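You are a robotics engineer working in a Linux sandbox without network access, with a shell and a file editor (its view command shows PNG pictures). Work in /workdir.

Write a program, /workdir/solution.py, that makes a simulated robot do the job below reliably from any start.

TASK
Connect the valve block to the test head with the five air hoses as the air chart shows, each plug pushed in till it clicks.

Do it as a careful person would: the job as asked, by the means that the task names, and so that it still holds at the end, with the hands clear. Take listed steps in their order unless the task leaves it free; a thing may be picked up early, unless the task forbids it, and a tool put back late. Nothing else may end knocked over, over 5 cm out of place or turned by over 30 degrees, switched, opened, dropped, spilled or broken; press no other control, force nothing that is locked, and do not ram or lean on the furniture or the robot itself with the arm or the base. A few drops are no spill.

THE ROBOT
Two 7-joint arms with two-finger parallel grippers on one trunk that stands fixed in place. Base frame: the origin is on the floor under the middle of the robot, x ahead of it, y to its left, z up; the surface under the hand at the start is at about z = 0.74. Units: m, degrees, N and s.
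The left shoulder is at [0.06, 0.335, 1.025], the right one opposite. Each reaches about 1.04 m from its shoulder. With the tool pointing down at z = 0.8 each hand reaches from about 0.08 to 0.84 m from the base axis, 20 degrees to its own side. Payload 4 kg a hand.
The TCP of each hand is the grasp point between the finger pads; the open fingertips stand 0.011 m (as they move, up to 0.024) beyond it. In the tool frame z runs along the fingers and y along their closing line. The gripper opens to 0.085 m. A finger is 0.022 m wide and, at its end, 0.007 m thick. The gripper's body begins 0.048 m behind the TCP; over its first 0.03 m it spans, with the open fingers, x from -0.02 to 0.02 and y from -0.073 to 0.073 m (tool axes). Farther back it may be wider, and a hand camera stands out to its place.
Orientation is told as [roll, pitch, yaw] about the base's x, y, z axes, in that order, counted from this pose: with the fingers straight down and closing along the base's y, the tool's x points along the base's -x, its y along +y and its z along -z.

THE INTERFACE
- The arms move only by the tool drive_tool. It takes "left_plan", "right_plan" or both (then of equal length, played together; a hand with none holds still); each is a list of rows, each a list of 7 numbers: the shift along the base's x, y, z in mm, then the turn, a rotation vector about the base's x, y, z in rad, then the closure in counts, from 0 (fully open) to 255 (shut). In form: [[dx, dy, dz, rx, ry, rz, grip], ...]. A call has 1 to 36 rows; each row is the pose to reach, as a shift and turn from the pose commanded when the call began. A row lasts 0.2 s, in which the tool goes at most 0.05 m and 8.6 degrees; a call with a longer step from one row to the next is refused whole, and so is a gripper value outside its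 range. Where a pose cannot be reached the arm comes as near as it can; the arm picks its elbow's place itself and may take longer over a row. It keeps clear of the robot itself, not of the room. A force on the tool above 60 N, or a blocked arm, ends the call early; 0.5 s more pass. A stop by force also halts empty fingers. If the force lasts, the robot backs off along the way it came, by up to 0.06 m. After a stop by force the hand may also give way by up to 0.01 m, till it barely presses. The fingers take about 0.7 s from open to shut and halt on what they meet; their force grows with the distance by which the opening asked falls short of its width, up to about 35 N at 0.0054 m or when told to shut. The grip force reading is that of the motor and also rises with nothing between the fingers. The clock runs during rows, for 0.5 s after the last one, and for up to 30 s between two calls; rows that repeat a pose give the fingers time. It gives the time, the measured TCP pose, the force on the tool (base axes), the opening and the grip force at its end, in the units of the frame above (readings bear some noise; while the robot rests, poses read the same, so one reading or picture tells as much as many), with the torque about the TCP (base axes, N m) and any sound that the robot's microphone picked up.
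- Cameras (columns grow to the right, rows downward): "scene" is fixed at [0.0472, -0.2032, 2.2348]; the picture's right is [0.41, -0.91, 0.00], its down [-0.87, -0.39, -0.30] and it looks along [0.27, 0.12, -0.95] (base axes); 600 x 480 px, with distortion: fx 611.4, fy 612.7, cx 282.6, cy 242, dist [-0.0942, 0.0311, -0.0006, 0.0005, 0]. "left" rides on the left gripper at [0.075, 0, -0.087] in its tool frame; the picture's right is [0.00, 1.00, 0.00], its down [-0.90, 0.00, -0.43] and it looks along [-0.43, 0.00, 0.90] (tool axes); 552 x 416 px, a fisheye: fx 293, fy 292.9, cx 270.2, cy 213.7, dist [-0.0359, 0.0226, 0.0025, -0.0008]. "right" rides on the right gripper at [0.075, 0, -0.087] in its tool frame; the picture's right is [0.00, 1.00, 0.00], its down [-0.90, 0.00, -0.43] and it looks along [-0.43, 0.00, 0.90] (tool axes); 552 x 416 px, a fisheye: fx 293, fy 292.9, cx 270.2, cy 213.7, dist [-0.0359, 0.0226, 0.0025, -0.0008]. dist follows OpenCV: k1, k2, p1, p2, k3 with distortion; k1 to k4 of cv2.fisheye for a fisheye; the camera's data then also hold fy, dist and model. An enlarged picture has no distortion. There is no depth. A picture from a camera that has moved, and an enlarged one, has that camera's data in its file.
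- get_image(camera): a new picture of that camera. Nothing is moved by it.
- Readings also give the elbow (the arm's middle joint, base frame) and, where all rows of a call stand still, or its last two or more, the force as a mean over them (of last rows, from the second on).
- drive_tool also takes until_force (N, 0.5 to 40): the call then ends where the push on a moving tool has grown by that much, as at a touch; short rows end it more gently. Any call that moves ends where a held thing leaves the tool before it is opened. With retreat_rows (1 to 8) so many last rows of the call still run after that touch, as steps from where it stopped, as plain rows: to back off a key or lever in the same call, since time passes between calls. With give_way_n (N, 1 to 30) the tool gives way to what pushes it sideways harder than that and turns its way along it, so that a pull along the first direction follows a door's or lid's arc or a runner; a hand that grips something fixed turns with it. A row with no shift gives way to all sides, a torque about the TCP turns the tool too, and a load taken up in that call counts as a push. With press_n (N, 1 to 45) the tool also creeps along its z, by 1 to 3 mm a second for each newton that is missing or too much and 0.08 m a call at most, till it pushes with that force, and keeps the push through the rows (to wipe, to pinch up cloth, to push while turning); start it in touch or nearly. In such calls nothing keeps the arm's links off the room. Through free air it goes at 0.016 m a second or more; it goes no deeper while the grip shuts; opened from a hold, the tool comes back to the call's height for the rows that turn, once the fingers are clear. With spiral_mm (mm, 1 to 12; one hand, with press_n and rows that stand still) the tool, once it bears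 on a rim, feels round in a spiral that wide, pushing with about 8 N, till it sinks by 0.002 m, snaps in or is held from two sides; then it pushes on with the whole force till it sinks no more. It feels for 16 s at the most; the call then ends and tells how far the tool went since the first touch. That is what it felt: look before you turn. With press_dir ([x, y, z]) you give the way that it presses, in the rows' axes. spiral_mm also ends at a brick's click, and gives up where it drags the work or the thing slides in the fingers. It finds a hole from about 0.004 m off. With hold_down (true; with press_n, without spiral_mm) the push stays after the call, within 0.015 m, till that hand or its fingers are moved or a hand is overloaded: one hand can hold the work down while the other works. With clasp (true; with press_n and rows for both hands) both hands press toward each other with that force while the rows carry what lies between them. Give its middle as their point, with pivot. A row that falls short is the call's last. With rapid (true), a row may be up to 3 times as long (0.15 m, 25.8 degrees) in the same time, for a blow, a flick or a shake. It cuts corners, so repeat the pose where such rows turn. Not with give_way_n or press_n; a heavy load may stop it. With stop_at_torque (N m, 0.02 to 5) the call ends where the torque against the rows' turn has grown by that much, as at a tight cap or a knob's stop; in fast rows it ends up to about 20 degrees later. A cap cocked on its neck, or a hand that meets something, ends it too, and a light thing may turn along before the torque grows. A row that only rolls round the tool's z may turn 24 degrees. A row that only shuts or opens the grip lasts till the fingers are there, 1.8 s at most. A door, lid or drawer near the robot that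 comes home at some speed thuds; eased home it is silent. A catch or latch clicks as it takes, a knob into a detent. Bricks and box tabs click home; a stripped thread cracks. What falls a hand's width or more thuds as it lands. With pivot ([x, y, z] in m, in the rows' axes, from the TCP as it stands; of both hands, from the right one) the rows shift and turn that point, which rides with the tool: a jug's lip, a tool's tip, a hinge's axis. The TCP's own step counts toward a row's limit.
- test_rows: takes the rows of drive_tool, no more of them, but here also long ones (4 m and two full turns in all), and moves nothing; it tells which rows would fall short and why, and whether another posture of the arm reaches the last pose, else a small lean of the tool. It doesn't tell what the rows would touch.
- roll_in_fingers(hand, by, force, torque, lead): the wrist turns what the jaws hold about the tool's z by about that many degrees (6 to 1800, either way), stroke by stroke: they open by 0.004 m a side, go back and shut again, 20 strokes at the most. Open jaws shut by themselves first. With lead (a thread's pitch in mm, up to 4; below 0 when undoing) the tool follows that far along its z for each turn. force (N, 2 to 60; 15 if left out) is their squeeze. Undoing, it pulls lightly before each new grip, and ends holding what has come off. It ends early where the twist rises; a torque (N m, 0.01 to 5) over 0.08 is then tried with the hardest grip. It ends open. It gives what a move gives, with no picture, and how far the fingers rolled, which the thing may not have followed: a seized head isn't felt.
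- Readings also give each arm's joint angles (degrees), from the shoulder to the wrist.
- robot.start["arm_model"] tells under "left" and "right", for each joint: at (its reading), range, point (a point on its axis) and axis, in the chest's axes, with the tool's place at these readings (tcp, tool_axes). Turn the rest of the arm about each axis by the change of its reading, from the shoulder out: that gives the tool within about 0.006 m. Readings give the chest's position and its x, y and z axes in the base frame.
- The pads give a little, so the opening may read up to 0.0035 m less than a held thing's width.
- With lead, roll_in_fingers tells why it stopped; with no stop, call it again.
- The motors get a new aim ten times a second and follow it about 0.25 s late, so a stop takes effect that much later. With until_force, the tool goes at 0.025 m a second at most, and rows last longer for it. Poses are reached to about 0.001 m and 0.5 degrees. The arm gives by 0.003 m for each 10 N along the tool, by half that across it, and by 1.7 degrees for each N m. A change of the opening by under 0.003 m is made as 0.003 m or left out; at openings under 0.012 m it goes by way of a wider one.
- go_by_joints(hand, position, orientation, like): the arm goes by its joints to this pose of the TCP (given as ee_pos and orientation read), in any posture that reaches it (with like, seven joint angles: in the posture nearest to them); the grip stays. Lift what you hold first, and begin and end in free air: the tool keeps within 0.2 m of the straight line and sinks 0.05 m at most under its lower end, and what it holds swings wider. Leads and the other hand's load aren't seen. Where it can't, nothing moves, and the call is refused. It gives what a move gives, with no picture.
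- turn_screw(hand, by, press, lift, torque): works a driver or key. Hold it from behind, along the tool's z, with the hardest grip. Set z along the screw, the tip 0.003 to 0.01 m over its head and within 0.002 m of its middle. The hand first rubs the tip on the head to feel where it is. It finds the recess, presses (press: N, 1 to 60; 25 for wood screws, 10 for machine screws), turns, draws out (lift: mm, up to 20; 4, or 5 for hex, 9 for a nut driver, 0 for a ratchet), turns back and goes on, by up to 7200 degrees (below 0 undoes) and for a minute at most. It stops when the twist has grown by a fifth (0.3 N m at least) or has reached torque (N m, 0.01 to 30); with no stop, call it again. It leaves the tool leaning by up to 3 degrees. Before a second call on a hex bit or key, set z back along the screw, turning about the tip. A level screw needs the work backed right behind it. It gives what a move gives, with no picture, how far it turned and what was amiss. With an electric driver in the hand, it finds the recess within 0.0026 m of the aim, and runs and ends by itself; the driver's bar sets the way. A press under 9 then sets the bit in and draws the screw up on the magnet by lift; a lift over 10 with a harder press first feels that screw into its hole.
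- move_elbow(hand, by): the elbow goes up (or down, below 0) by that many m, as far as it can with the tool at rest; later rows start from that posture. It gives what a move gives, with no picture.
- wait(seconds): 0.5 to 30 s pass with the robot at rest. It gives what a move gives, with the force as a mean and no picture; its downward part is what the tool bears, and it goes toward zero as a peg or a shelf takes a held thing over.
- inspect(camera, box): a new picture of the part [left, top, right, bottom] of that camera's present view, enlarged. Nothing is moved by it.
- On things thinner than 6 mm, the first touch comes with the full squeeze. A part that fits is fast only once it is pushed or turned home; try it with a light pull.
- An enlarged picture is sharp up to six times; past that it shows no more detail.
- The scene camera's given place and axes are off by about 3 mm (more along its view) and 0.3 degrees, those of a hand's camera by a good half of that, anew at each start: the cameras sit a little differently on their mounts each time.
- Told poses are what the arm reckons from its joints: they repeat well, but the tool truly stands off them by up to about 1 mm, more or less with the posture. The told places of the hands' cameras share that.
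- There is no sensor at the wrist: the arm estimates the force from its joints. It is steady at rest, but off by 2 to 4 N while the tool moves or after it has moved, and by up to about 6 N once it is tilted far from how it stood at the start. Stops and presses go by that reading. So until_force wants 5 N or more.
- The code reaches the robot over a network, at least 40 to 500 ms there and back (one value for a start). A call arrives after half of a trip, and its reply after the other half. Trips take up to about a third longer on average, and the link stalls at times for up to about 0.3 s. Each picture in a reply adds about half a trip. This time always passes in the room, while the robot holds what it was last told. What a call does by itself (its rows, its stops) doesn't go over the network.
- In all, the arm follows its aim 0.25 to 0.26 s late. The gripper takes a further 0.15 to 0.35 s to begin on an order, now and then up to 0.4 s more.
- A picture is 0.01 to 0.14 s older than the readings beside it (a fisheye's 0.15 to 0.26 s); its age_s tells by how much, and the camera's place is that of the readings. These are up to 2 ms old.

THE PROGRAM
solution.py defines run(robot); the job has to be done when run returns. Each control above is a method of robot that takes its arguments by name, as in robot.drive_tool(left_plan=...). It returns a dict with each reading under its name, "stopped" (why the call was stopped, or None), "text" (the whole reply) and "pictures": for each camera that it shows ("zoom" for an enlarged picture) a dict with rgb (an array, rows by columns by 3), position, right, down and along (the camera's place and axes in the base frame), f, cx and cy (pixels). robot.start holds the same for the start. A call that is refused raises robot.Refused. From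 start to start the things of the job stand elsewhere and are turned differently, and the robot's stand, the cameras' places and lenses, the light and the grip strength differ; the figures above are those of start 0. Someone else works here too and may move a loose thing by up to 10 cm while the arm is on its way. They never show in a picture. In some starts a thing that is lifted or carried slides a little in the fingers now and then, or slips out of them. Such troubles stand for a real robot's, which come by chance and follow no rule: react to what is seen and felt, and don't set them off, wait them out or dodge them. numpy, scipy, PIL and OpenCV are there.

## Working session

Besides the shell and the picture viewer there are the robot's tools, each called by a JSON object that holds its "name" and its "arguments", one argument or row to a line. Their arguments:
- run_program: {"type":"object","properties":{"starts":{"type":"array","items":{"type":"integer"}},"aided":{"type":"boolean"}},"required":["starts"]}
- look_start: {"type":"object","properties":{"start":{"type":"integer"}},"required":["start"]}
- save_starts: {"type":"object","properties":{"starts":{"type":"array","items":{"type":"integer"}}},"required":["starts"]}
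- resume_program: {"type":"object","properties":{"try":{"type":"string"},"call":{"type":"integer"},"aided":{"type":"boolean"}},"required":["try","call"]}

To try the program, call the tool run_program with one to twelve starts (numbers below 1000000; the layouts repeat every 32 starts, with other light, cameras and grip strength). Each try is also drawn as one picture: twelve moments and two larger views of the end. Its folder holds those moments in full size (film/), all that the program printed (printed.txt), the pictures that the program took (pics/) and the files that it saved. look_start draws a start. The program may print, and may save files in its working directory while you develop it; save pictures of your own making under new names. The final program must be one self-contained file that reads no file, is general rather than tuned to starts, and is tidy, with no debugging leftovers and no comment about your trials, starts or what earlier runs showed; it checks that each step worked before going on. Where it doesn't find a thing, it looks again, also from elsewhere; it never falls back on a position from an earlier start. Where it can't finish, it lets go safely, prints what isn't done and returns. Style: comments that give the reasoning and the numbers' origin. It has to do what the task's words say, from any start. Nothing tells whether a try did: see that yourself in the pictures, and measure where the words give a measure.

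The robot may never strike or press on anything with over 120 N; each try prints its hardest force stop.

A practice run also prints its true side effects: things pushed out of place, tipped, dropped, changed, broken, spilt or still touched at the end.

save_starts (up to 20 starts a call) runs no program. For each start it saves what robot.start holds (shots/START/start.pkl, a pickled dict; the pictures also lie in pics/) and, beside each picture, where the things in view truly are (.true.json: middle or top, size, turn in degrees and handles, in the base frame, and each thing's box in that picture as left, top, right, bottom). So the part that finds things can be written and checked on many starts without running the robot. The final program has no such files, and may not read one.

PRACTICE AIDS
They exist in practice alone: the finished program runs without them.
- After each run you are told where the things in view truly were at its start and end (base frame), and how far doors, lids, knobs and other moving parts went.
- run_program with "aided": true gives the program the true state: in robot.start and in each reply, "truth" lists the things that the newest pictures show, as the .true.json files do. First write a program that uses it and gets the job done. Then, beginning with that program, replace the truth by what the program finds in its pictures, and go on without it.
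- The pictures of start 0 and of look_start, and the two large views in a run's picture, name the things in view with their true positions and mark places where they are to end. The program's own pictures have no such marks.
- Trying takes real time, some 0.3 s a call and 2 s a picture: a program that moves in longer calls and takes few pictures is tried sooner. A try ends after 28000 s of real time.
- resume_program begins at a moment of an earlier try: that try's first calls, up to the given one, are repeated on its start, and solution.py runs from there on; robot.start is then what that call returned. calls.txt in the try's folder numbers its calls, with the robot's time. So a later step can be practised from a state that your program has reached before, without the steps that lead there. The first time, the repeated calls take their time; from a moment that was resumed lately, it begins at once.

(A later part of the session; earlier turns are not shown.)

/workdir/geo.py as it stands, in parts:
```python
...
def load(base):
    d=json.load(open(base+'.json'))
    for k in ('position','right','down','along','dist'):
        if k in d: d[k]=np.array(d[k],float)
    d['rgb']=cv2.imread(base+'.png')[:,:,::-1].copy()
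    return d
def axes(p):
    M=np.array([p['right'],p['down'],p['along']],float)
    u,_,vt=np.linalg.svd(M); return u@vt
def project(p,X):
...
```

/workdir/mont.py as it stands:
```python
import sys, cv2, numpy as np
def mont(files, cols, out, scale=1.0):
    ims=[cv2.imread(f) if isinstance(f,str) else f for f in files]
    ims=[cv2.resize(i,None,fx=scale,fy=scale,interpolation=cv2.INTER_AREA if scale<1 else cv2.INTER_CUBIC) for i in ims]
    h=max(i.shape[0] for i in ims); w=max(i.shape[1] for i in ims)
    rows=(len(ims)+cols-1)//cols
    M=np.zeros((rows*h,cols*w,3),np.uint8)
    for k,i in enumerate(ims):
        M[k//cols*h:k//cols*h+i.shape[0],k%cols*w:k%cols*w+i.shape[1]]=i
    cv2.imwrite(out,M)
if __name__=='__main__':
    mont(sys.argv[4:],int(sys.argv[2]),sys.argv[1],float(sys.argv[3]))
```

View /workdir/view/a.png

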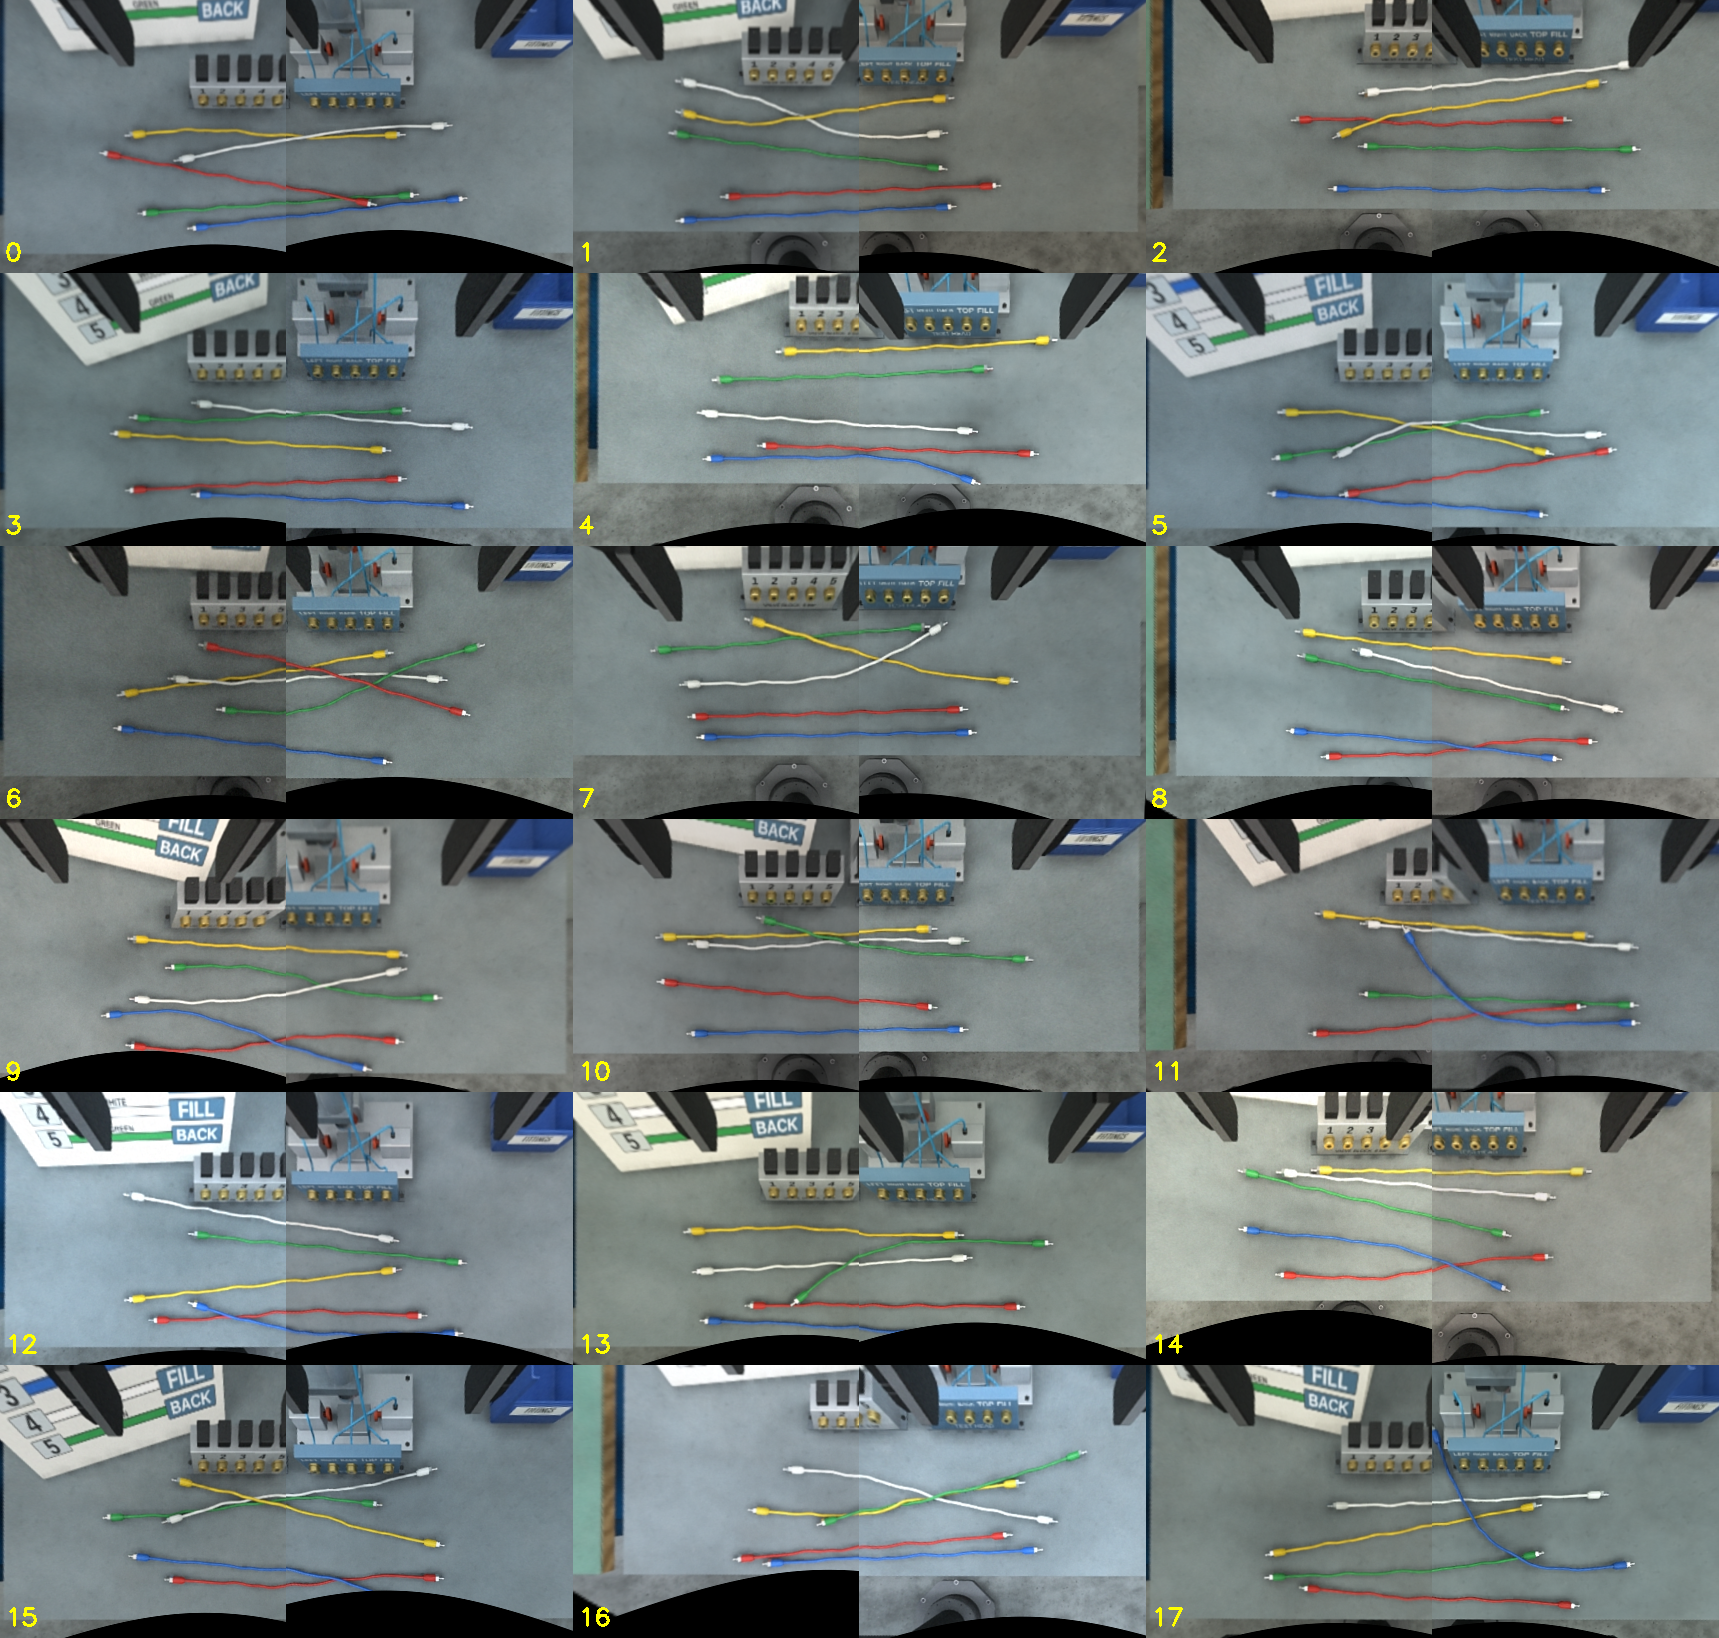

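```bash
cd /workdir; df -h . | tail -1; python3 - <<'E'
from geo import *
from mont import mont
ims=[]
for s in (0,1,2,3,12,14):
    for c in ('left','right'):
        p=load(f'shots/{s}/pics/000_{c}'); ims.append(np.hstack([p['rgb'][240:330,110:190,::-1],p['rgb'][240:330,355:435,::-1]]))
mont(ims,4,'view/a.png',3)
E
```

```text
/dev/vda        252G  1.5G   80G   2% /
```

View /workdir/view/a.png

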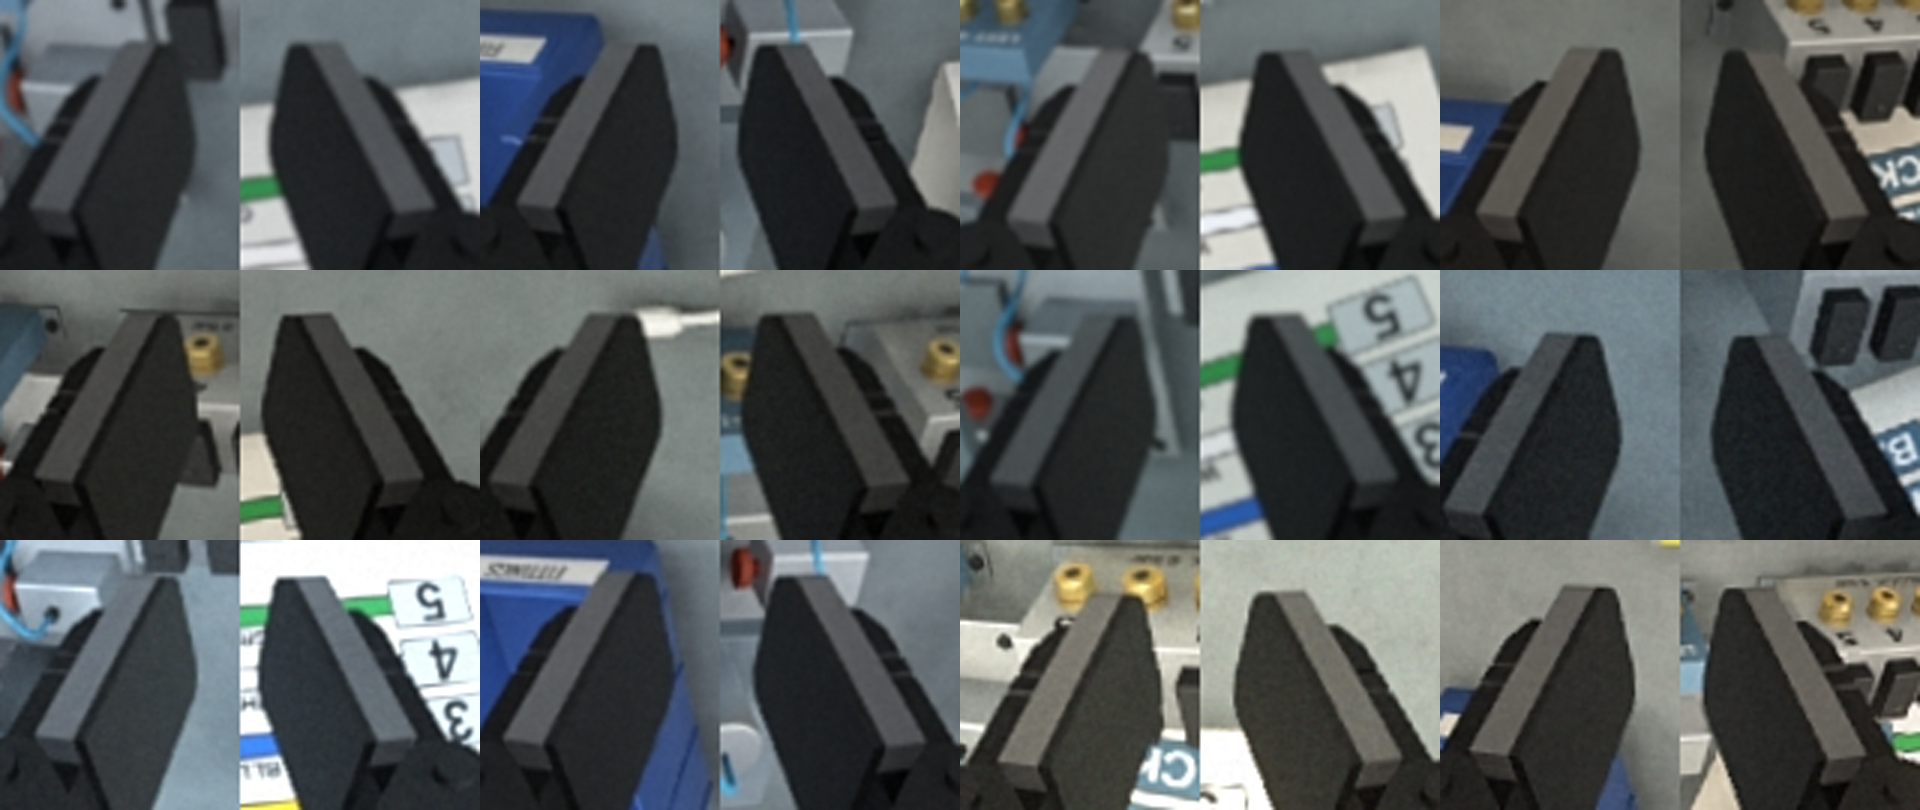

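```bash
cd /workdir; cat > t2.py <<'E'
from geo import *
from mont import mont
import pickle
from scipy.spatial.transform import Rotation as Rot
from scipy import ndimage as ndi
R0=np.diag([-1.,1,-1])
ims=[];res=[]
def peak(a,c):
    i=np.argmax(a[1:-1])+1; d=(a[i-1]-a[i+1])/(2*(a[i-1]-2*a[i]+a[i+1])); return c[i]+d*(c[1]-c[0])
for s in range(20):
    st=pickle.load(open(f'shots/{s}/start.pkl','rb'))
    for h in ('left','right'):
        p=st['pictures'][h]; R=Rot.from_euler('xyz',st[h+'_orientation'],degrees=True).as_matrix()@R0; t=np.array(st[h+'_ee_pos'])
        cam=R.T@(p['position']-t)
        ys=np.arange(0.034,0.058,0.0001); zs=np.arange(-0.036,0.018,0.0001)
        row=[];out=[]
        for sg in (-1,1):
            Z,Y=np.meshgrid(zs,ys*sg,indexing='ij')
            uv=project(p,np.stack([np.full_like(Y,0.011),Y,Z],-1)@R.T+t).astype(np.float32)
            im=cv2.remap(p['rgb'],uv[...,0],uv[...,1],cv2.INTER_CUBIC); row.append(im[:,:,::-1])
        ims.append(np.hstack(row))
        if s<2: print(cam, st[h+'_width'])
mont([np.clip(i*2.0,0,255).astype(np.uint8) for i in ims[:8]],4,'view/a.png')
E
python3 t2.py
```

```text
[ 0.0746 -0.0004 -0.0874] 0.0851
[ 0.0744     -0.00055202 -0.08709917] 0.0851
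[ 0.0755 -0.0007 -0.0872] 0.0852
[ 0.0755 -0.0005 -0.0869] 0.0852
```

View /workdir/view/a.png

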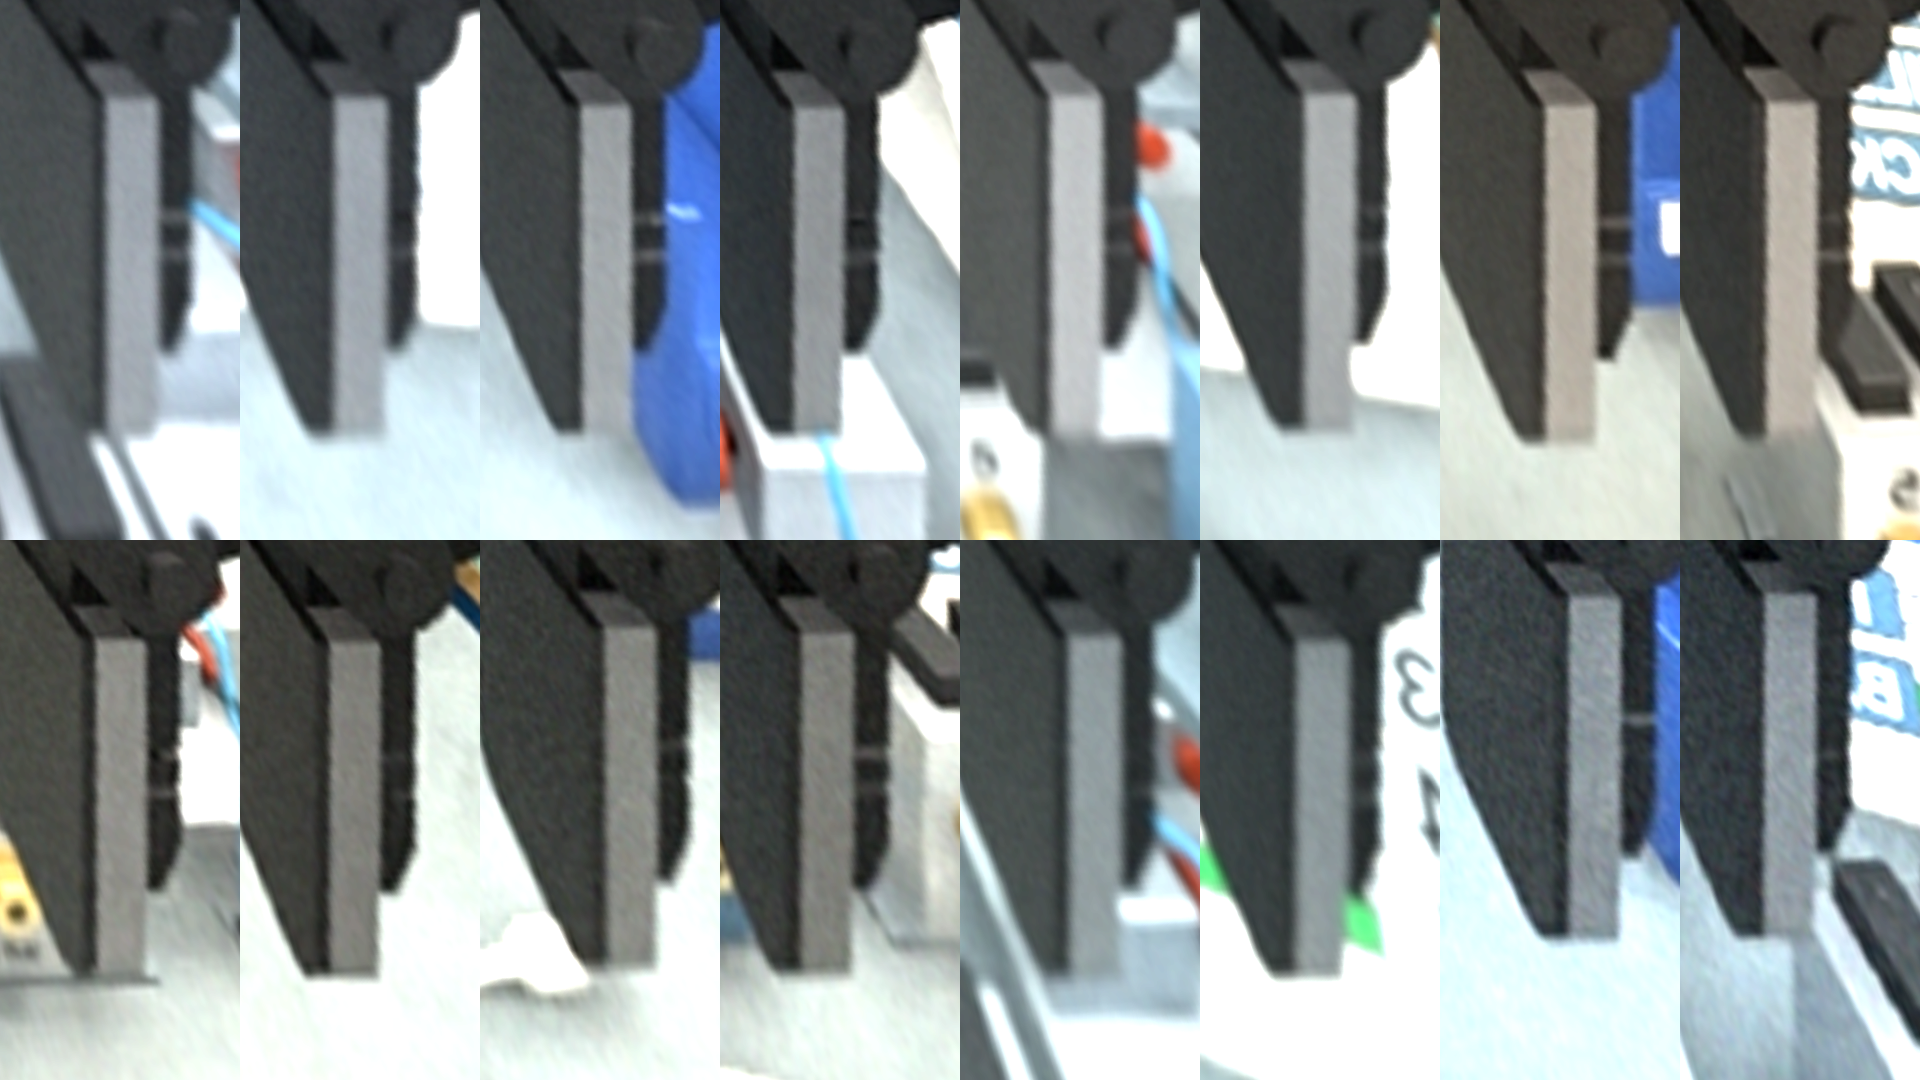

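```bash
cd /workdir; cat > t2.py <<'E'
from geo import *
import pickle
from scipy.spatial.transform import Rotation as Rot
from scipy import ndimage as ndi
np.set_printoptions(precision=2,suppress=True,linewidth=200)
R0=np.diag([-1.,1,-1])
res=[]
def peak(a,c):
    i=np.argmax(a[1:-1])+1; d=(a[i-1]-a[i+1])/(2*(a[i-1]-2*a[i]+a[i+1])); return c[i]+d*(c[1]-c[0])
for s in range(20):
    st=pickle.load(open(f'shots/{s}/start.pkl','rb'))
    for h in ('left','right'):
        p=st['pictures'][h]; R=Rot.from_euler('xyz',st[h+'_orientation'],degrees=True).as_matrix()@R0; t=np.array(st[h+'_ee_pos'])
        cam=R.T@(p['position']-t); ax=axes(p)@R
        ys=np.arange(0.036,0.058,0.0001); zs=np.arange(-0.040,0.004,0.0001)
        out=[]
        for sg in (-1,1):
            Z,Y=np.meshgrid(zs,ys*sg,indexing='ij')
            uv=project(p,np.stack([np.full_like(Y,0.011),Y,Z],-1)@R.T+t).astype(np.float32)
            im=cv2.remap(p['rgb'].astype(np.float32).mean(2),uv[...,0],uv[...,1],cv2.INTER_CUBIC)
            prof=ndi.gaussian_filter1d(im[(zs>-0.019)&(zs<-0.005)].mean(0),3,order=1)
            sc=prof[:-50]-prof[50:]; sc=np.minimum(prof[:-50],-prof[50:])+0.2*sc
            y0=peak(sc,ys[:-50])
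            yi=peak(np.where(abs(ys-y0)<0.001,prof,-1),ys); yo=peak(np.where(abs(ys-y0-0.005)<0.001,-prof,-1),ys)
            col=im[:,(ys>yi+0.0008)&(ys<yi+0.0042)].mean(1); gz=ndi.gaussian_filter1d(col,4,order=1)
            out+= [yi,yo,peak(np.where((zs<-0.018)&(zs>-0.035),gz,-1),zs)]
        print(s,h[0],cam*1000,np.degrees([np.arctan2(-ax[2,0],ax[2,2]),ax[2,1],ax[0,2]]),np.array(out)*1000); res.append(np.r_[cam,out])
res=np.array(res)*1000; print(res.mean(0),res.std(0))
E
python3 t2.py
```

```text
0 l [ 74.6  -0.4 -87.4] [25.51  0.06 -0.04] [ 44.59  49.87 -26.19  43.41  48.72 -26.27]
0 r [ 74.4   -0.55 -87.1 ] [25.52  0.06 -0.03] [ 44.13  49.14 -25.48  41.39  46.4  -25.26]
1 l [ 75.5  -0.7 -87.2] [25.48 -0.06  0.03] [ 43.05  48.28 -26.43  44.39  49.59 -26.65]
1 r [ 75.5  -0.5 -86.9] [25.5  -0.03  0.  ] [ 44.52  49.61 -25.49  42.61  47.69 -25.78]
2 l [ 74.6   0.4 -87.4] [25.44 -0.02  0.05] [ 43.6   48.66 -26.12  42.95  48.02 -25.83]
2 r [ 74.1  -0.2 -87. ] [25.47 -0.03  0.05] [ 46.5   51.71 -27.28  42.09  47.34 -26.7 ]
3 l [ 74.9   -0.67 -87.4 ] [25.42  0.02  0.01] [ 44.87  50.17 -26.41  43.57  48.93 -25.97]
3 r [ 75.2   -0.87 -86.9 ] [25.46 -0.02  0.  ] [ 46.85  52.05 -30.38  42.38  47.58 -30.64]
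4 l [ 74.4    0.02 -87.6 ] [25.44 -0.01  0.01] [ 45.23  50.53 -27.07  45.05  50.33 -27.22]
4 r [ 74.6  -0.7 -87.3] [25.5  -0.04  0.03] [ 47.33  52.68 -24.76  44.93  50.23 -24.66]
5 l [ 75.6   0.2 -87.5] [25.46  0.03 -0.06] [ 44.23  49.66 -27.45  45.96  51.32 -27.44]
5 r [ 75.55   0.6  -87.03] [25.42  0.03 -0.08] [ 44.    49.16 -24.31  42.64  47.76 -24.5 ]
6 l [ 74.45  -0.67 -87.57] [25.52 -0.03 -0.03] [ 43.46  48.41 -29.87  40.11  45.05 -30.06]
6 r [ 74.55  -0.92 -87.13] [25.52 -0.02 -0.05] [ 45.97  51.13 -26.02  43.41  48.56 -26.32]
7 l [ 74.75  -0.4  -87.23] [25.53 -0.06  0.09] [ 45.64  50.88 -24.89  43.19  48.42 -24.57]
7 r [ 74.65  -0.6  -87.23] [25.53 -0.07  0.07] [ 44.57  49.58 -27.82  41.78  46.74 -27.91]
8 l [ 75.6  -0.3 -87.3] [25.51 -0.07  0.06] [ 44.26  49.38 -22.2   43.6   48.68 -22.16]
8 r [ 75.95   0.4  -87.13] [25.5  -0.03  0.01] [ 41.95  47.1  -25.08  46.31  51.43 -25.57]
9 l [ 75.05  -0.67 -87.33] [25.37 -0.04  0.02] [ 43.51  48.67 -23.08  44.71  49.92 -23.15]
9 r [ 75.1   -0.63 -87.16] [25.35  0.   -0.01] [ 42.96  48.21 -26.68  44.39  49.65 -26.91]
10 l [ 75.75  -0.4  -87.87] [25.45  0.08 -0.1 ] [ 46.32  51.8  -25.33  47.59  53.09 -25.48]
10 r [ 75.8   -0.03 -87.1 ] [25.43  0.04 -0.02] [ 44.94  50.04 -27.05  43.69  48.79 -27.35]
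11 l [ 75.05   0.6  -87.47] [25.59  0.02 -0.01] [ 42.58  47.63 -26.07  43.54  48.61 -25.7 ]
11 r [ 75.05   0.6  -87.03] [25.61  0.07 -0.09] [ 43.34  48.66 -26.5   44.67  49.97 -26.55]
12 l [ 74.35   0.43 -87.57] [25.53  0.02 -0.04] [ 44.    49.08 -24.67  42.49  47.5  -24.71]
12 r [ 73.85   0.15 -87.03] [25.51 -0.1   0.06] [ 45.13  50.46 -25.4   44.77  49.94 -25.93]
13 l [ 75.8    0.33 -87.7 ] [25.48  0.04 -0.05] [ 43.49  48.68 -26.57  44.17  49.39 -26.64]
13 r [ 76.4   0.5 -86.8] [25.51  0.08 -0.08] [ 46.37  51.84 -21.82  47.19  52.63 -22.1 ]
14 l [ 75.     1.03 -87.3 ] [25.45 -0.01  0.05] [ 41.8   46.87 -27.69  45.4   50.48 -27.22]
14 r [ 74.25   0.95 -87.03] [25.42 -0.04  0.06] [ 43.16  48.16 -26.62  43.21  48.16 -26.9 ]
15 l [ 75.4   -0.62 -87.3 ] [25.53 -0.15  0.12] [ 44.38  49.63 -23.81  46.09  51.37 -23.53]
15 r [ 75.85  -0.55 -87.23] [25.49 -0.13  0.12] [ 45.49  50.67 -23.02  44.59  49.78 -22.9 ]
16 l [ 75.5   -0.35 -87.4 ] [25.49 -0.05  0.01] [ 45.87  51.22 -24.15  43.96  49.23 -24.22]
16 r [ 75.6  -0.2 -87.5] [25.45 -0.08  0.08] [ 48.51  53.93 -24.86  44.18  49.57 -24.69]
17 l [ 74.25   0.17 -87.37] [25.45 -0.02 -0.01] [ 43.93  49.05 -26.93  41.86  46.93 -27.  ]
17 r [ 74.25  -0.12 -87.23] [25.51 -0.1   0.06] [ 44.79  49.9  -28.27  43.07  48.11 -28.44]
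18 l [ 74.45   0.95 -87.43] [25.45 -0.02 -0.02] [ 42.3   47.48 -26.8   44.43  49.57 -27.05]
18 r [ 74.45   0.45 -87.13] [25.41  0.06 -0.08] [ 44.83  50.29 -25.81  47.09  52.47 -26.42]
19 l [ 75.05   0.77 -87.53] [25.44 -0.01  0.02] [ 43.75  48.86 -28.36  41.76  46.8  -28.37]
19 r [ 74.9    0.75 -87.1 ] [25.53  0.02 -0.02] [ 44.19  49.4  -26.58  45.55  50.79 -26.34]
[ 75.    -0.04 -87.27  44.51  49.71 -25.98  43.95  49.14 -26.03] [0.6  0.57 0.23 1.45 1.52 1.8  1.65 1.75 1.83]
```

```bash
cd /workdir; python3 - <<'E'
from geo import *
from scipy.spatial.transform import Rotation as Rot
np.set_printoptions(precision=2,suppress=True,linewidth=200)
R0=np.diag([-1.,1,-1]); a=np.radians(25.48)
M=np.array([[0,1,0],[-np.cos(a),0,-np.sin(a)],[-np.sin(a),0,np.cos(a)]])
for f,pos in [('004_start0/pics/006_left',[0.4325,0.1906,0.8001]),('004_start0/pics/016_zoom',[0.4339, 0.192, 0.8486]),('004_start0/pics/017_zoom',[0.5035, -0.3415, 0.8502]),('004_start0/pics/021_left',[0.4701, 0.1003, 0.8399]),('004_start0/pics/022_right',[0.4696, -0.2539, 0.84]),('004_start0/pics/024_zoom',[0.4895, 0.0436, 0.8094]),('004_start0/pics/025_zoom',[0.4899, -0.2545, 0.8095]),('003_start0/pics/019_right',[0.4799, -0.1602, 0.8206])]:
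    p=load('runs/'+f); R=axes(p).T@M
    print(f,(p['position']-pos-R@[0.075,0,-0.087])*1000, Rot.from_matrix(R@R0).as_euler('xyz',degrees=True))
E
```

```text
004_start0/pics/006_left [ 0.56 -0.29  0.16] [  0.01  -0.12 104.73]
004_start0/pics/016_zoom [ 0.39 -0.2   0.4 ] [ -0.41  -0.07 105.06]
004_start0/pics/017_zoom [ 0.34 -0.35  0.4 ] [  0.09   0.   -91.99]
004_start0/pics/021_left [ 0.4  -0.61  0.5 ] [ 0.05 -0.    0.16]
004_start0/pics/022_right [ 0.73 -0.25  0.35] [-0.13  0.04 -0.43]
004_start0/pics/024_zoom [ 0.53 -0.09  0.73] [ 0.07 -0.02  0.16]
004_start0/pics/025_zoom [ 0.35 -0.67  0.04] [-0.16 -0.03  0.05]
003_start0/pics/019_right [ 0.02 -0.41  0.34] [  0.05 -25.22  -0.16]
```

```bash
mkdir -p /workdir/src; cd /workdir; cat > src/10_core.py <<'E'
import cv2
import numpy as np
from scipy import ndimage, optimize, sparse
from scipy.sparse import csgraph
from scipy.spatial.transform import Rotation

HANDS = ("left", "right")
SIDE = {"left": 1.0, "right": -1.0}
UP = np.array([0.0, 0.0, 1.0])

# ---- The robot (m), from its description unless said otherwise ----
BENCH_Z = 0.74                                  # first guess; the ports' height refines it
TOOL_DOWN = np.diag([-1.0, 1.0, -1.0])          # tool axes at orientation [0, 0, 0]
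MOUNT = np.array([0.075, 0.0, -0.087])          # hand camera in the tool frame
FINGERTIP = 0.0237                              # beyond the TCP when nearly shut
OPEN, SHUT = 0, 255
# The grey side strip of an open finger pad, measured in the hand cameras' pictures:
# its plane (tool x), the y of its middle, its width and the z of its rear end.
STRIP_X, STRIP_Y, STRIP_WIDTH, STRIP_REAR = 0.011, 0.04683, 0.0052, -0.026

# ---- The parts (m), measured in close pictures ----
PORT_PITCH = 0.036
PORT_HEIGHT = 0.052                             # bore above the bench


def unit(v):
    return v / (np.linalg.norm(v, axis=-1, keepdims=True) + 1e-12)


def heading(yaw, pitch=0.0):
    """Unit vector at this yaw and this rise above the level (rad)."""
    return np.array([np.cos(yaw) * np.cos(pitch), np.sin(yaw) * np.cos(pitch), np.sin(pitch)])


def ramp(value, low, high):
    return np.clip((value - low) / (high - low), 0.0, 1.0)


def peak_at(values, places):
    """Place of the highest value, refined by a parabola through its neighbours."""
    i = int(np.argmax(values[1:-1])) + 1
    a, b, c = values[i - 1:i + 2]
    return places[i] + np.clip(0.5 * (a - c) / (a - 2 * b + c - 1e-12), -1, 1) * (places[1] - places[0])


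def counts(opening):
    """Gripper value for an opening: 85 mm over 255 counts, linear within 0.3 mm."""
    return int(round(255 * (1 - opening / 0.085)))


# ======================================================================== cameras

class View:
    """A hand camera's picture with its geometry and the pose of the tool that took it."""

    # Camera axes (right, down, along) in the tool frame: it leans by 25.48 degrees.
    LEAN = np.radians(25.48)
    IN_TOOL = np.array([[0, 1, 0], [-np.cos(LEAN), 0, -np.sin(LEAN)], [-np.sin(LEAN), 0, np.cos(LEAN)]])

    def __init__(self, picture, offset=np.zeros(3), mount=MOUNT):
        self.rgb = np.asarray(picture["rgb"], np.float32)
        u, _, vt = np.linalg.svd(np.array([picture[k] for k in ("right", "down", "along")], float))
        self.axes = u @ vt
        self.tool_axes = self.axes.T @ self.IN_TOOL
        self.tcp = np.asarray(picture["position"], float) - self.tool_axes @ MOUNT - offset
        self.position = self.tcp + self.tool_axes @ mount
        self.focal = np.array([picture["f"], picture.get("fy", picture["f"])])
        self.centre = np.array([picture["cx"], picture["cy"]])
        self.fisheye = np.asarray(picture["dist"]) if picture.get("model") == "fisheye" else None

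    def _bend(self, angle):
        return np.polyval(np.r_[self.fisheye[::-1], 1.0], angle * angle)

    def project(self, points):
        c = (np.asarray(points) - self.position) @ self.axes.T
        if self.fisheye is None:
            return c[..., :2] / np.maximum(c[..., 2:], 1e-6) * self.focal + self.centre
        radius = np.hypot(c[..., 0], c[..., 1]) + 1e-12
        angle = np.arctan2(radius, c[..., 2])
        return c[..., :2] * (angle * self._bend(angle) / radius)[..., None] * self.focal + self.centre

    def rays(self, pixels):
        """Unit rays (base frame) through pixels of an enlarged picture."""
        flat = (np.asarray(pixels, float) - self.centre) / self.focal
        return unit(np.concatenate([flat, np.ones_like(flat[..., :1])], -1)) @ self.axes

    def sample(self, points, image=None):
        """The picture (or an image derived from it) at a 2-d array of points; 0 outside."""
        pixels = self.project(points).astype(np.float32)
        return cv2.remap(self.rgb if image is None else image, pixels[..., 0], pixels[..., 1], cv2.INTER_LINEAR)

    def from_tool(self, points):
        return np.asarray(points) @ self.tool_axes.T + self.tcp

    def to_tool(self, points):
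        return (np.asarray(points) - self.tcp) @ self.tool_axes


def measure_mount(view):
    """The camera's true place in the tool frame, from a picture of the open fingers.

    The picture is laid on the plane of the pads' grey side strips. A camera that sits
    nearer to that plane than told shows them further apart; the other two errors shift them.
    """
    ys, zs = np.arange(0.036, 0.058, 0.0001), np.arange(-0.036, -0.004, 0.0001)
    width = int(round(STRIP_WIDTH / 0.0001))
    middles, rears = [], []
    for side in (-1, 1):
        z, y = np.meshgrid(zs, side * ys, indexing="ij")
        grey = view.sample(view.from_tool(np.stack([np.full_like(y, STRIP_X), y, z], -1))).mean(2)
        slope = ndimage.gaussian_filter1d(grey[zs > -0.019].mean(0), 3, order=1)
        rise, fall = slope[:-width], -slope[width:]
        middle = peak_at(np.minimum(rise, fall) + 0.5 * (rise + fall), ys) + STRIP_WIDTH / 2
        along = ndimage.gaussian_filter1d(grey[:, abs(ys - middle) < 0.0017].mean(1), 4, order=1)
        middles.append(side * middle)
        rears.append(peak_at(along[zs < -0.018], zs))
    scale = (middles[1] - middles[0]) / (2 * STRIP_Y)
    mount = np.array([STRIP_X + (MOUNT[0] - STRIP_X) / scale, -np.mean(middles) / scale,
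                      STRIP_REAR - (np.mean(rears) - MOUNT[2]) / scale])
    plausible = abs(rears[0] - rears[1]) < 0.002 and np.linalg.norm(mount - MOUNT) < 0.009
    return mount if plausible else None
E
cat > src/20_ports.py <<'E'


# ======================================================================== ports

class Row:
    """Five ports side by side; index 0 is the leftmost. 'inward' is the way a plug goes in."""

    def __init__(self, middle, yaw):
        self.middle, self.yaw = np.array(middle, float), float(yaw)
        self.inward = heading(yaw)
        self.leftward = heading(yaw + np.pi / 2)
        self.ports = self.middle + np.outer(2 - np.arange(5), self.leftward) * PORT_PITCH

    def local(self, points):
        """Points as (inward, leftward, up) from the middle port's mouth."""
        return (np.asarray(points) - self.middle) @ np.array([self.inward, self.leftward, UP]).T


def brassiness(rgb):
    """About 0.6 on brass (and yellow), 0 or less on grey and blue."""
    return (np.minimum(rgb[..., 0], 1.25 * rgb[..., 1]) - rgb[..., 2]) / (rgb.max(-1) + 20)


def find_rows(view):
    """Rough rows of five brass couplers in a wide picture, as (score, Row), best first."""
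    step = 0.003
    x, y = np.meshgrid(np.arange(0.35, 0.9, step), np.arange(-0.6, 0.6, step), indexing="ij")
    # Seen from above and in front, a coupler's blob lies about 8 mm behind its mouth.
    points = np.stack([x + 0.008, y, np.full_like(x, BENCH_Z + PORT_HEIGHT)], -1)
    brass = cv2.blur(view.sample(points, np.maximum(brassiness(view.rgb), 0)), (3, 5))
    best, best_yaw = np.zeros_like(brass), np.zeros_like(brass)
    for yaw in np.radians(np.arange(-20, 21, 2.5)):
        def shifted(k):
            return ndimage.shift(brass, k * PORT_PITCH / step * heading(yaw + np.pi / 2)[:2], order=1)
        # All five teeth of the comb must be brass and the gaps between them not.
        score = np.min([shifted(k) for k in range(-2, 3)], 0) - np.mean([shifted(k + 0.5) for k in range(-2, 2)], 0)
        best_yaw[score > best] = yaw
        best = np.maximum(best, score)
    peaks = np.argwhere((best == ndimage.maximum_filter(best, 41)) & (best > 0.08))
    found = [(best[i, j], Row([x[i, j], y[i, j], BENCH_Z + PORT_HEIGHT], best_yaw[i, j])) for i, j in peaks]
    return sorted(found, key=lambda f: -f[0])


def find_bores(view):
    """Pixel centres of the bores in an enlarged picture: dark ellipses ringed by brass."""
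    rgb = cv2.GaussianBlur(view.rgb, (0, 0), 0.8)
    brass = brassiness(rgb) > 0.25
    solid = ndimage.binary_fill_holes(brass)
    labels, _ = ndimage.label(solid & ~brass)
    bores = []
    for number, box in enumerate(ndimage.find_objects(labels), 1):
        # The bore's inner wall may shine like brass, so take the hull of its steel lip.
        hull = cv2.convexHull(np.argwhere(labels[box] == number)[:, ::-1].astype(np.int32))
        moments = cv2.moments(hull)
        if moments["m00"] < 40:
            continue
        inside = cv2.fillConvexPoly(np.zeros(labels[box].shape, np.uint8), hull, 1) > 0
        middle = np.array([moments["m10"], moments["m01"]]) / moments["m00"] + [box[1].start, box[0].start]
        if np.percentile(rgb[box][inside].mean(-1), 40) < 0.6 * np.median(rgb[brass].mean(-1)):
            bores.append(middle)
    return np.array(bores).reshape(-1, 2)


def fit_row(row, views):
    """The row that fits the bores seen in close views; None if they don't form one."""
    seen = [(view, bores) for view in views for bores in [find_bores(view)] if len(bores) >= 3]
    if len(seen) < 2:
        return None

    def misses(p):
        ports = Row(p[:3], p[3]).ports
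        gaps = [view.project(ports)[:, None] - bores for view, bores in seen]
        return np.concatenate([g[np.arange(5), np.linalg.norm(g, axis=2).argmin(1)] for g in gaps])

    p = np.r_[row.middle, row.yaw]
    for softness in (10.0, 1.0):
        p = optimize.least_squares(lambda q: misses(q).ravel(), p, loss="cauchy", f_scale=softness,
                                   x_scale=[0.001, 0.001, 0.001, 0.01]).x
    hit = (np.linalg.norm(misses(p), axis=1) < 2.5).reshape(-1, 5)
    return Row(p[:3], p[3]) if hit.any(0).all() and (hit.sum(1) >= 3).sum() >= 2 else None
E
cat > src/50_arms.py <<'E'


# ======================================================================== motion

class Pose:
    """A tool pose: TCP, yaw (rad, not wrapped), then pitch and roll in the yawed frame."""

    def __init__(self, position, yaw=0.0, pitch=0.0, roll=0.0):
        self.position = np.array(position, float)
        self.angles = np.array([yaw, pitch, roll], float)

    @property
    def rotation(self):
        return Rotation.from_euler("ZYX", self.angles)

    @property
    def axes(self):
        return self.rotation.as_matrix() @ TOOL_DOWN

    def moved(self, shift):
        return Pose(self.position + shift, *self.angles)

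    def at_height(self, z):
        return self.moved((z - self.position[2]) * UP)

    def toward(self, other, share):
        return Pose(self.position + share * (other.position - self.position),
                    *(self.angles + share * (other.angles - self.angles)))


class Arms:
    """Moves the hands by absolute poses and keeps the latest readings."""

    MAX_ROWS = 36

    def __init__(self, robot):
        self.robot = robot
        self.reading = robot.start
        self.grip = {hand: OPEN for hand in HANDS}
        self.sounds = []
        self.offset, self.mount = {}, {hand: MOUNT for hand in HANDS}
        for hand in HANDS:
            # Camera places and TCP readings differ by a small fixed shift; work in the TCP's frame.
            self.offset[hand] = View(robot.start["pictures"][hand]).tcp - self.pose(hand).position

    def pose(self, hand):
        rotation = Rotation.from_euler("xyz", self.reading[hand + "_orientation"], degrees=True)
        yaw, pitch, roll = rotation.as_euler("ZYX")
        return Pose(self.reading[hand + "_ee_pos"], self.wrist_yaw(hand, yaw), pitch, roll)

    @staticmethod
    def wrist_yaw(hand, yaw):
        """The yaw as this wrist gets there: from yaw 0 it turns far outward, little inward."""
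        return SIDE[hand] * ((SIDE[hand] * yaw + np.pi / 2) % (2 * np.pi) - np.pi / 2)

    def width(self, hand):
        return self.reading[hand + "_width"]

    def force(self, hand):
        return np.array(self.reading[hand + "_force"])

    def call(self, control, **arguments):
        self.reading = getattr(self.robot, control)(**arguments)
        if self.reading.get("heard"):
            self.sounds.append(str(self.reading["heard"]))
        return self.reading

    def rows(self, hand, poses):
        """drive_tool rows for these poses, counted from where the tool is now."""
        now = self.pose(hand)
        return [[*map(float, 1000 * (p.position - now.position)),
                 *map(float, (p.rotation * now.rotation.inv()).as_rotvec()), self.grip[hand]] for p in poses]

    def move(self, paths, step=0.04, **options):
        """Takes each hand through its waypoints (as many for each); True if nothing stopped it."""
        tracks = {hand: [self.pose(hand)] for hand in paths}
        for leg in zip(*paths.values()):
            starts = [tracks[hand][-1] for hand in paths]
            count = 1 + int(max(max(np.linalg.norm(b.position - a.position) / step,
                                    np.linalg.norm(b.angles - a.angles) / np.radians(7.5))
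                                for a, b in zip(starts, leg)))
            for hand, a, b in zip(paths, starts, leg):
                tracks[hand] += [a.toward(b, k / count) for k in range(1, count + 1)]
        # The last pose is repeated so that readings and pictures show the arm at rest.
        tracks = {hand: track[1:] + track[-1:] for hand, track in tracks.items()}
        total = len(next(iter(tracks.values())))
        for first in range(0, total, self.MAX_ROWS):
            plans = {hand + "_plan": self.rows(hand, track[first:first + self.MAX_ROWS])
                     for hand, track in tracks.items()}
            if self.call("drive_tool", **plans, **options)["stopped"]:
                return False
        return True

    def set_grip(self, values):
        self.grip.update(values)
        self.call("drive_tool", **{hand + "_plan": [[0, 0, 0, 0, 0, 0, value]] * 2 for hand, value in values.items()})

    def look(self, hand, box=None):
        """A new picture of that hand's camera, enlarged to the box if one is given."""
        if box is None:
            picture = self.robot.get_image(camera=hand)["pictures"][hand]
        else:
            picture = self.robot.inspect(camera=hand, box=[int(v) for v in box])["pictures"]["zoom"]
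        return View(picture, self.offset[hand], self.mount[hand])
E
cat > t3.py <<'E'
import pickle,time
exec(open('src/10_core.py').read()+open('src/20_ports.py').read()+open('src/50_arms.py').read())
np.set_printoptions(precision=1,suppress=True,linewidth=200)
class Rb: pass
for s in range(20):
    r=Rb(); r.start=pickle.load(open(f'shots/{s}/start.pkl','rb')); A=Arms(r); t=time.time()
    for h in HANDS:
        v=View(r.start['pictures'][h],A.offset[h]); m=measure_mount(v)
        print(s,h[0],(m-MOUNT)*1000,[('%.2f'%sc,row.middle[:2]*1000,round(np.degrees(row.yaw))) for sc,row in find_rows(v)])
print(time.time()-t)
E
python3 t3.py | sed 's/array//g'
```

```text
0 l [-0.2  0.3 -0.4] [('0.35', ([530.,  78.]), 0), ('0.29', ([ 527., -180.]), 0)]
0 r [ 1.5  1.1 -2.9] [('0.35', ([ 530., -183.]), 0), ('0.28', ([527.,  72.]), 0)]
1 l [ 1.2 -1.6 -0.3] [('0.35', ([581., 129.]), 0), ('0.33', ([ 578., -129.]), 0)]
1 r [ 1.5  0.3 -1.2] [('0.41', ([ 578., -129.]), 0), ('0.30', ([581., 129.]), 0)]
2 l [ 1.1  0.8 -1.8] [('0.34', ([ 626., -228.]), 0)]
2 r [-1.   2.   1.1] [('0.37', ([ 629., -234.]), 0), ('0.27', ([629.,  27.]), 0)]
3 l [-0.1  0.  -0.1] [('0.35', ([530.,  81.]), 0), ('0.30', ([ 530., -183.]), 0)]
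3 r [-0.3  1.3  5.1] [('0.31', ([533.,  81.]), 0), ('0.30', ([ 533., -183.]), 0)]
4 l [-1.8  0.1  1.8] [('0.38', ([629.,  30.]), 0), ('0.34', ([ 626., -234.]), 0)]
4 r [-3.   0.4  0.9] [('0.33', ([ 629., -231.]), 0), ('0.29', ([626.,  27.]), 0)]
5 l [-0.7 -0.6  2.2] [('0.30', ([530.,  78.]), 0), ('0.26', ([ 530., -186.]), 0)]
5 r [ 2.   1.3 -2.8] [('0.29', ([530.,  75.]), 0), ('0.27', ([ 530., -183.]), 0)]
6 l [ 3.1  0.9 -0. ] [('0.39', ([584.,  81.]), 0), ('0.35', ([ 581., -180.]), 0)]
6 r [-1.1  0.2  0.6] [('0.35', ([ 581., -180.]), 0), ('0.30', ([578.,  81.]), 0)]
7 l [-0.6  0.8 -1.3] [('0.40', ([632., 126.]), 0), ('0.30', ([ 629., -135.]), 0)]
7 r [1.2 0.7 0.1] [('0.34', ([ 629., -132.]), -2), ('0.10', ([617., 123.]), 0)]
8 l [ 1.  -0.1 -4.6] [('0.36', ([578.,  30.]), -2), ('0.32', ([ 578., -228.]), 0)]
8 r [ 1.1 -1.9 -1. ] [('0.43', ([ 578., -228.]), 0), ('0.24', ([578.,  30.]), 0)]
9 l [ 0.4 -1.4 -3.3] [('0.37', ([527., 135.]), 0), ('0.25', ([ 530., -126.]), 0)]
9 r [ 1.  -1.4  0.1] [('0.38', ([ 530., -132.]), 0), ('0.28', ([530., 129.]), 0)]
10 l [-2.9 -0.9  2.2] [('0.39', ([578., 129.]), 0), ('0.36', ([ 575., -129.]), 0)]
10 r [0.8 0.7 1.2] [('0.38', ([ 581., -129.]), 0), ('0.35', ([581., 129.]), 0)]
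11 l [ 1.7  0.2 -2.4] [('0.40', ([578., -21.]), 0), ('0.35', ([ 578., -279.]), 0)]
11 r [0.1 0.  0.1] [('0.34', ([ 581., -279.]), 0), ('0.31', ([581., -21.]), 0)]
12 l [ 0.8  1.2 -3.4] [('0.31', ([527.,  78.]), 0), ('0.25', ([ 527., -180.]), 0)]
12 r [-2.1  0.1  0.5] [('0.34', ([ 527., -180.]), 0), ('0.27', ([527.,  78.]), 0)]
13 l [ 1.4  0.  -0.6] [('0.39', ([530.,  81.]), 0), ('0.37', ([ 530., -180.]), 0)]
13 r [-2.2  0.2 -0.4] [('0.38', ([ 530., -180.]), 0), ('0.21', ([530.,  81.]), 0)]
14 l [ 1.  -0.7  0.3] [('0.33', ([629., 132.]), 0), ('0.31', ([ 632., -132.]), 0)]
14 r [ 0.9  0.9 -0.8] [('0.42', ([ 623., -132.]), 0), ('0.29', ([626., 126.]), 0)]
15 l [-1.1 -1.8 -1.3] [('0.37', ([527.,  84.]), 0), ('0.32', ([ 527., -177.]), 0)]
15 r [-0.3 -0.3 -2.2] [('0.31', ([ 530., -180.]), 0), ('0.29', ([530.,  78.]), 0)]
16 l [-0.5  0.4 -1.2] [('0.34', ([629., -24.]), 0), ('0.30', ([ 626., -282.]), 0)]
16 r [-2.3  1.7  1.1] [('0.28', ([629., -24.]), 0)]
17 l [ 1.2  1.2 -1.2] [('0.39', ([530.,  78.]), 0), ('0.35', ([ 527., -180.]), 0)]
17 r [-0.3  0.5  1.6] [('0.36', ([530.,  78.]), 0), ('0.35', ([ 530., -180.]), 0)]
18 l [ 0.7 -0.2 -0.6] [('0.37', ([530., -18.]), 0), ('0.31', ([ 530., -282.]), 0)]
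18 r [-2.9 -0.6  2.3] [('0.38', ([ 530., -279.]), 0), ('0.25', ([530., -18.]), 0)]
19 l [ 2.3  1.8 -0.1] [('0.38', ([530.,  78.]), 0), ('0.28', ([ 530., -186.]), 0)]
19 r [-1.   0.1  1.2] [('0.32', ([ 530., -180.]), 0), ('0.21', ([527.,  81.]), 0)]
0.3955841064453125
```

```bash
cd /workdir; cat > t4.py <<'E'
from geo import *
from mont import mont
# draw trial boxes of the fixtures on side views
def draw(p,boxes,o):
    im=cv2.resize(p['rgb'],None,fx=3,fy=3,interpolation=cv2.INTER_CUBIC)
    allp=[]
    for (x0,x1,y0,y1,z1) in boxes:
        C=np.array([[x,y,z] for x in (x0,x1) for y in (y0,y1) for z in (0,z1)])+o
        for i in range(8):
            for j in range(i):
                if bin(i^j).count('1')==1:
                    L=project(p,np.linspace(C[i],C[j],8))*3+1; cv2.polylines(im,[L.astype(np.int32)],False,(255,0,255),1); allp.append(L)
    a=np.vstack(allp); lo=np.maximum(a.min(0)-40,0).astype(int); hi=(a.max(0)+40).astype(int)
    return im[lo[1]:hi[1],lo[0]:hi[0],::-1]
B=[(0.018,0.068,-0.095,0.095,0.095),(0.024,0.062,-0.085,0.085,0.12),(0.018,0.04,-0.26-0.095,-0.26+0.095,0.095),(0.07,0.22,-0.26-0.11,-0.26+0.11,0.21)]
ims=[]
for s,o in ((8,(0.58,0.03)),(13,(0.53,0.08)),(10,(0.58,0.13)),(19,(0.53,0.08)),(18,(0.53,-0.02)),(16,(0.63,-0.02))):
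    ims.append(draw(load(f'shots/{s}/pics/000_scene'),B,np.r_[o,0.74]))
mont(ims,3,'view/a.png',0.8)
E
python3 t4.py
```

```text
(no output)
```

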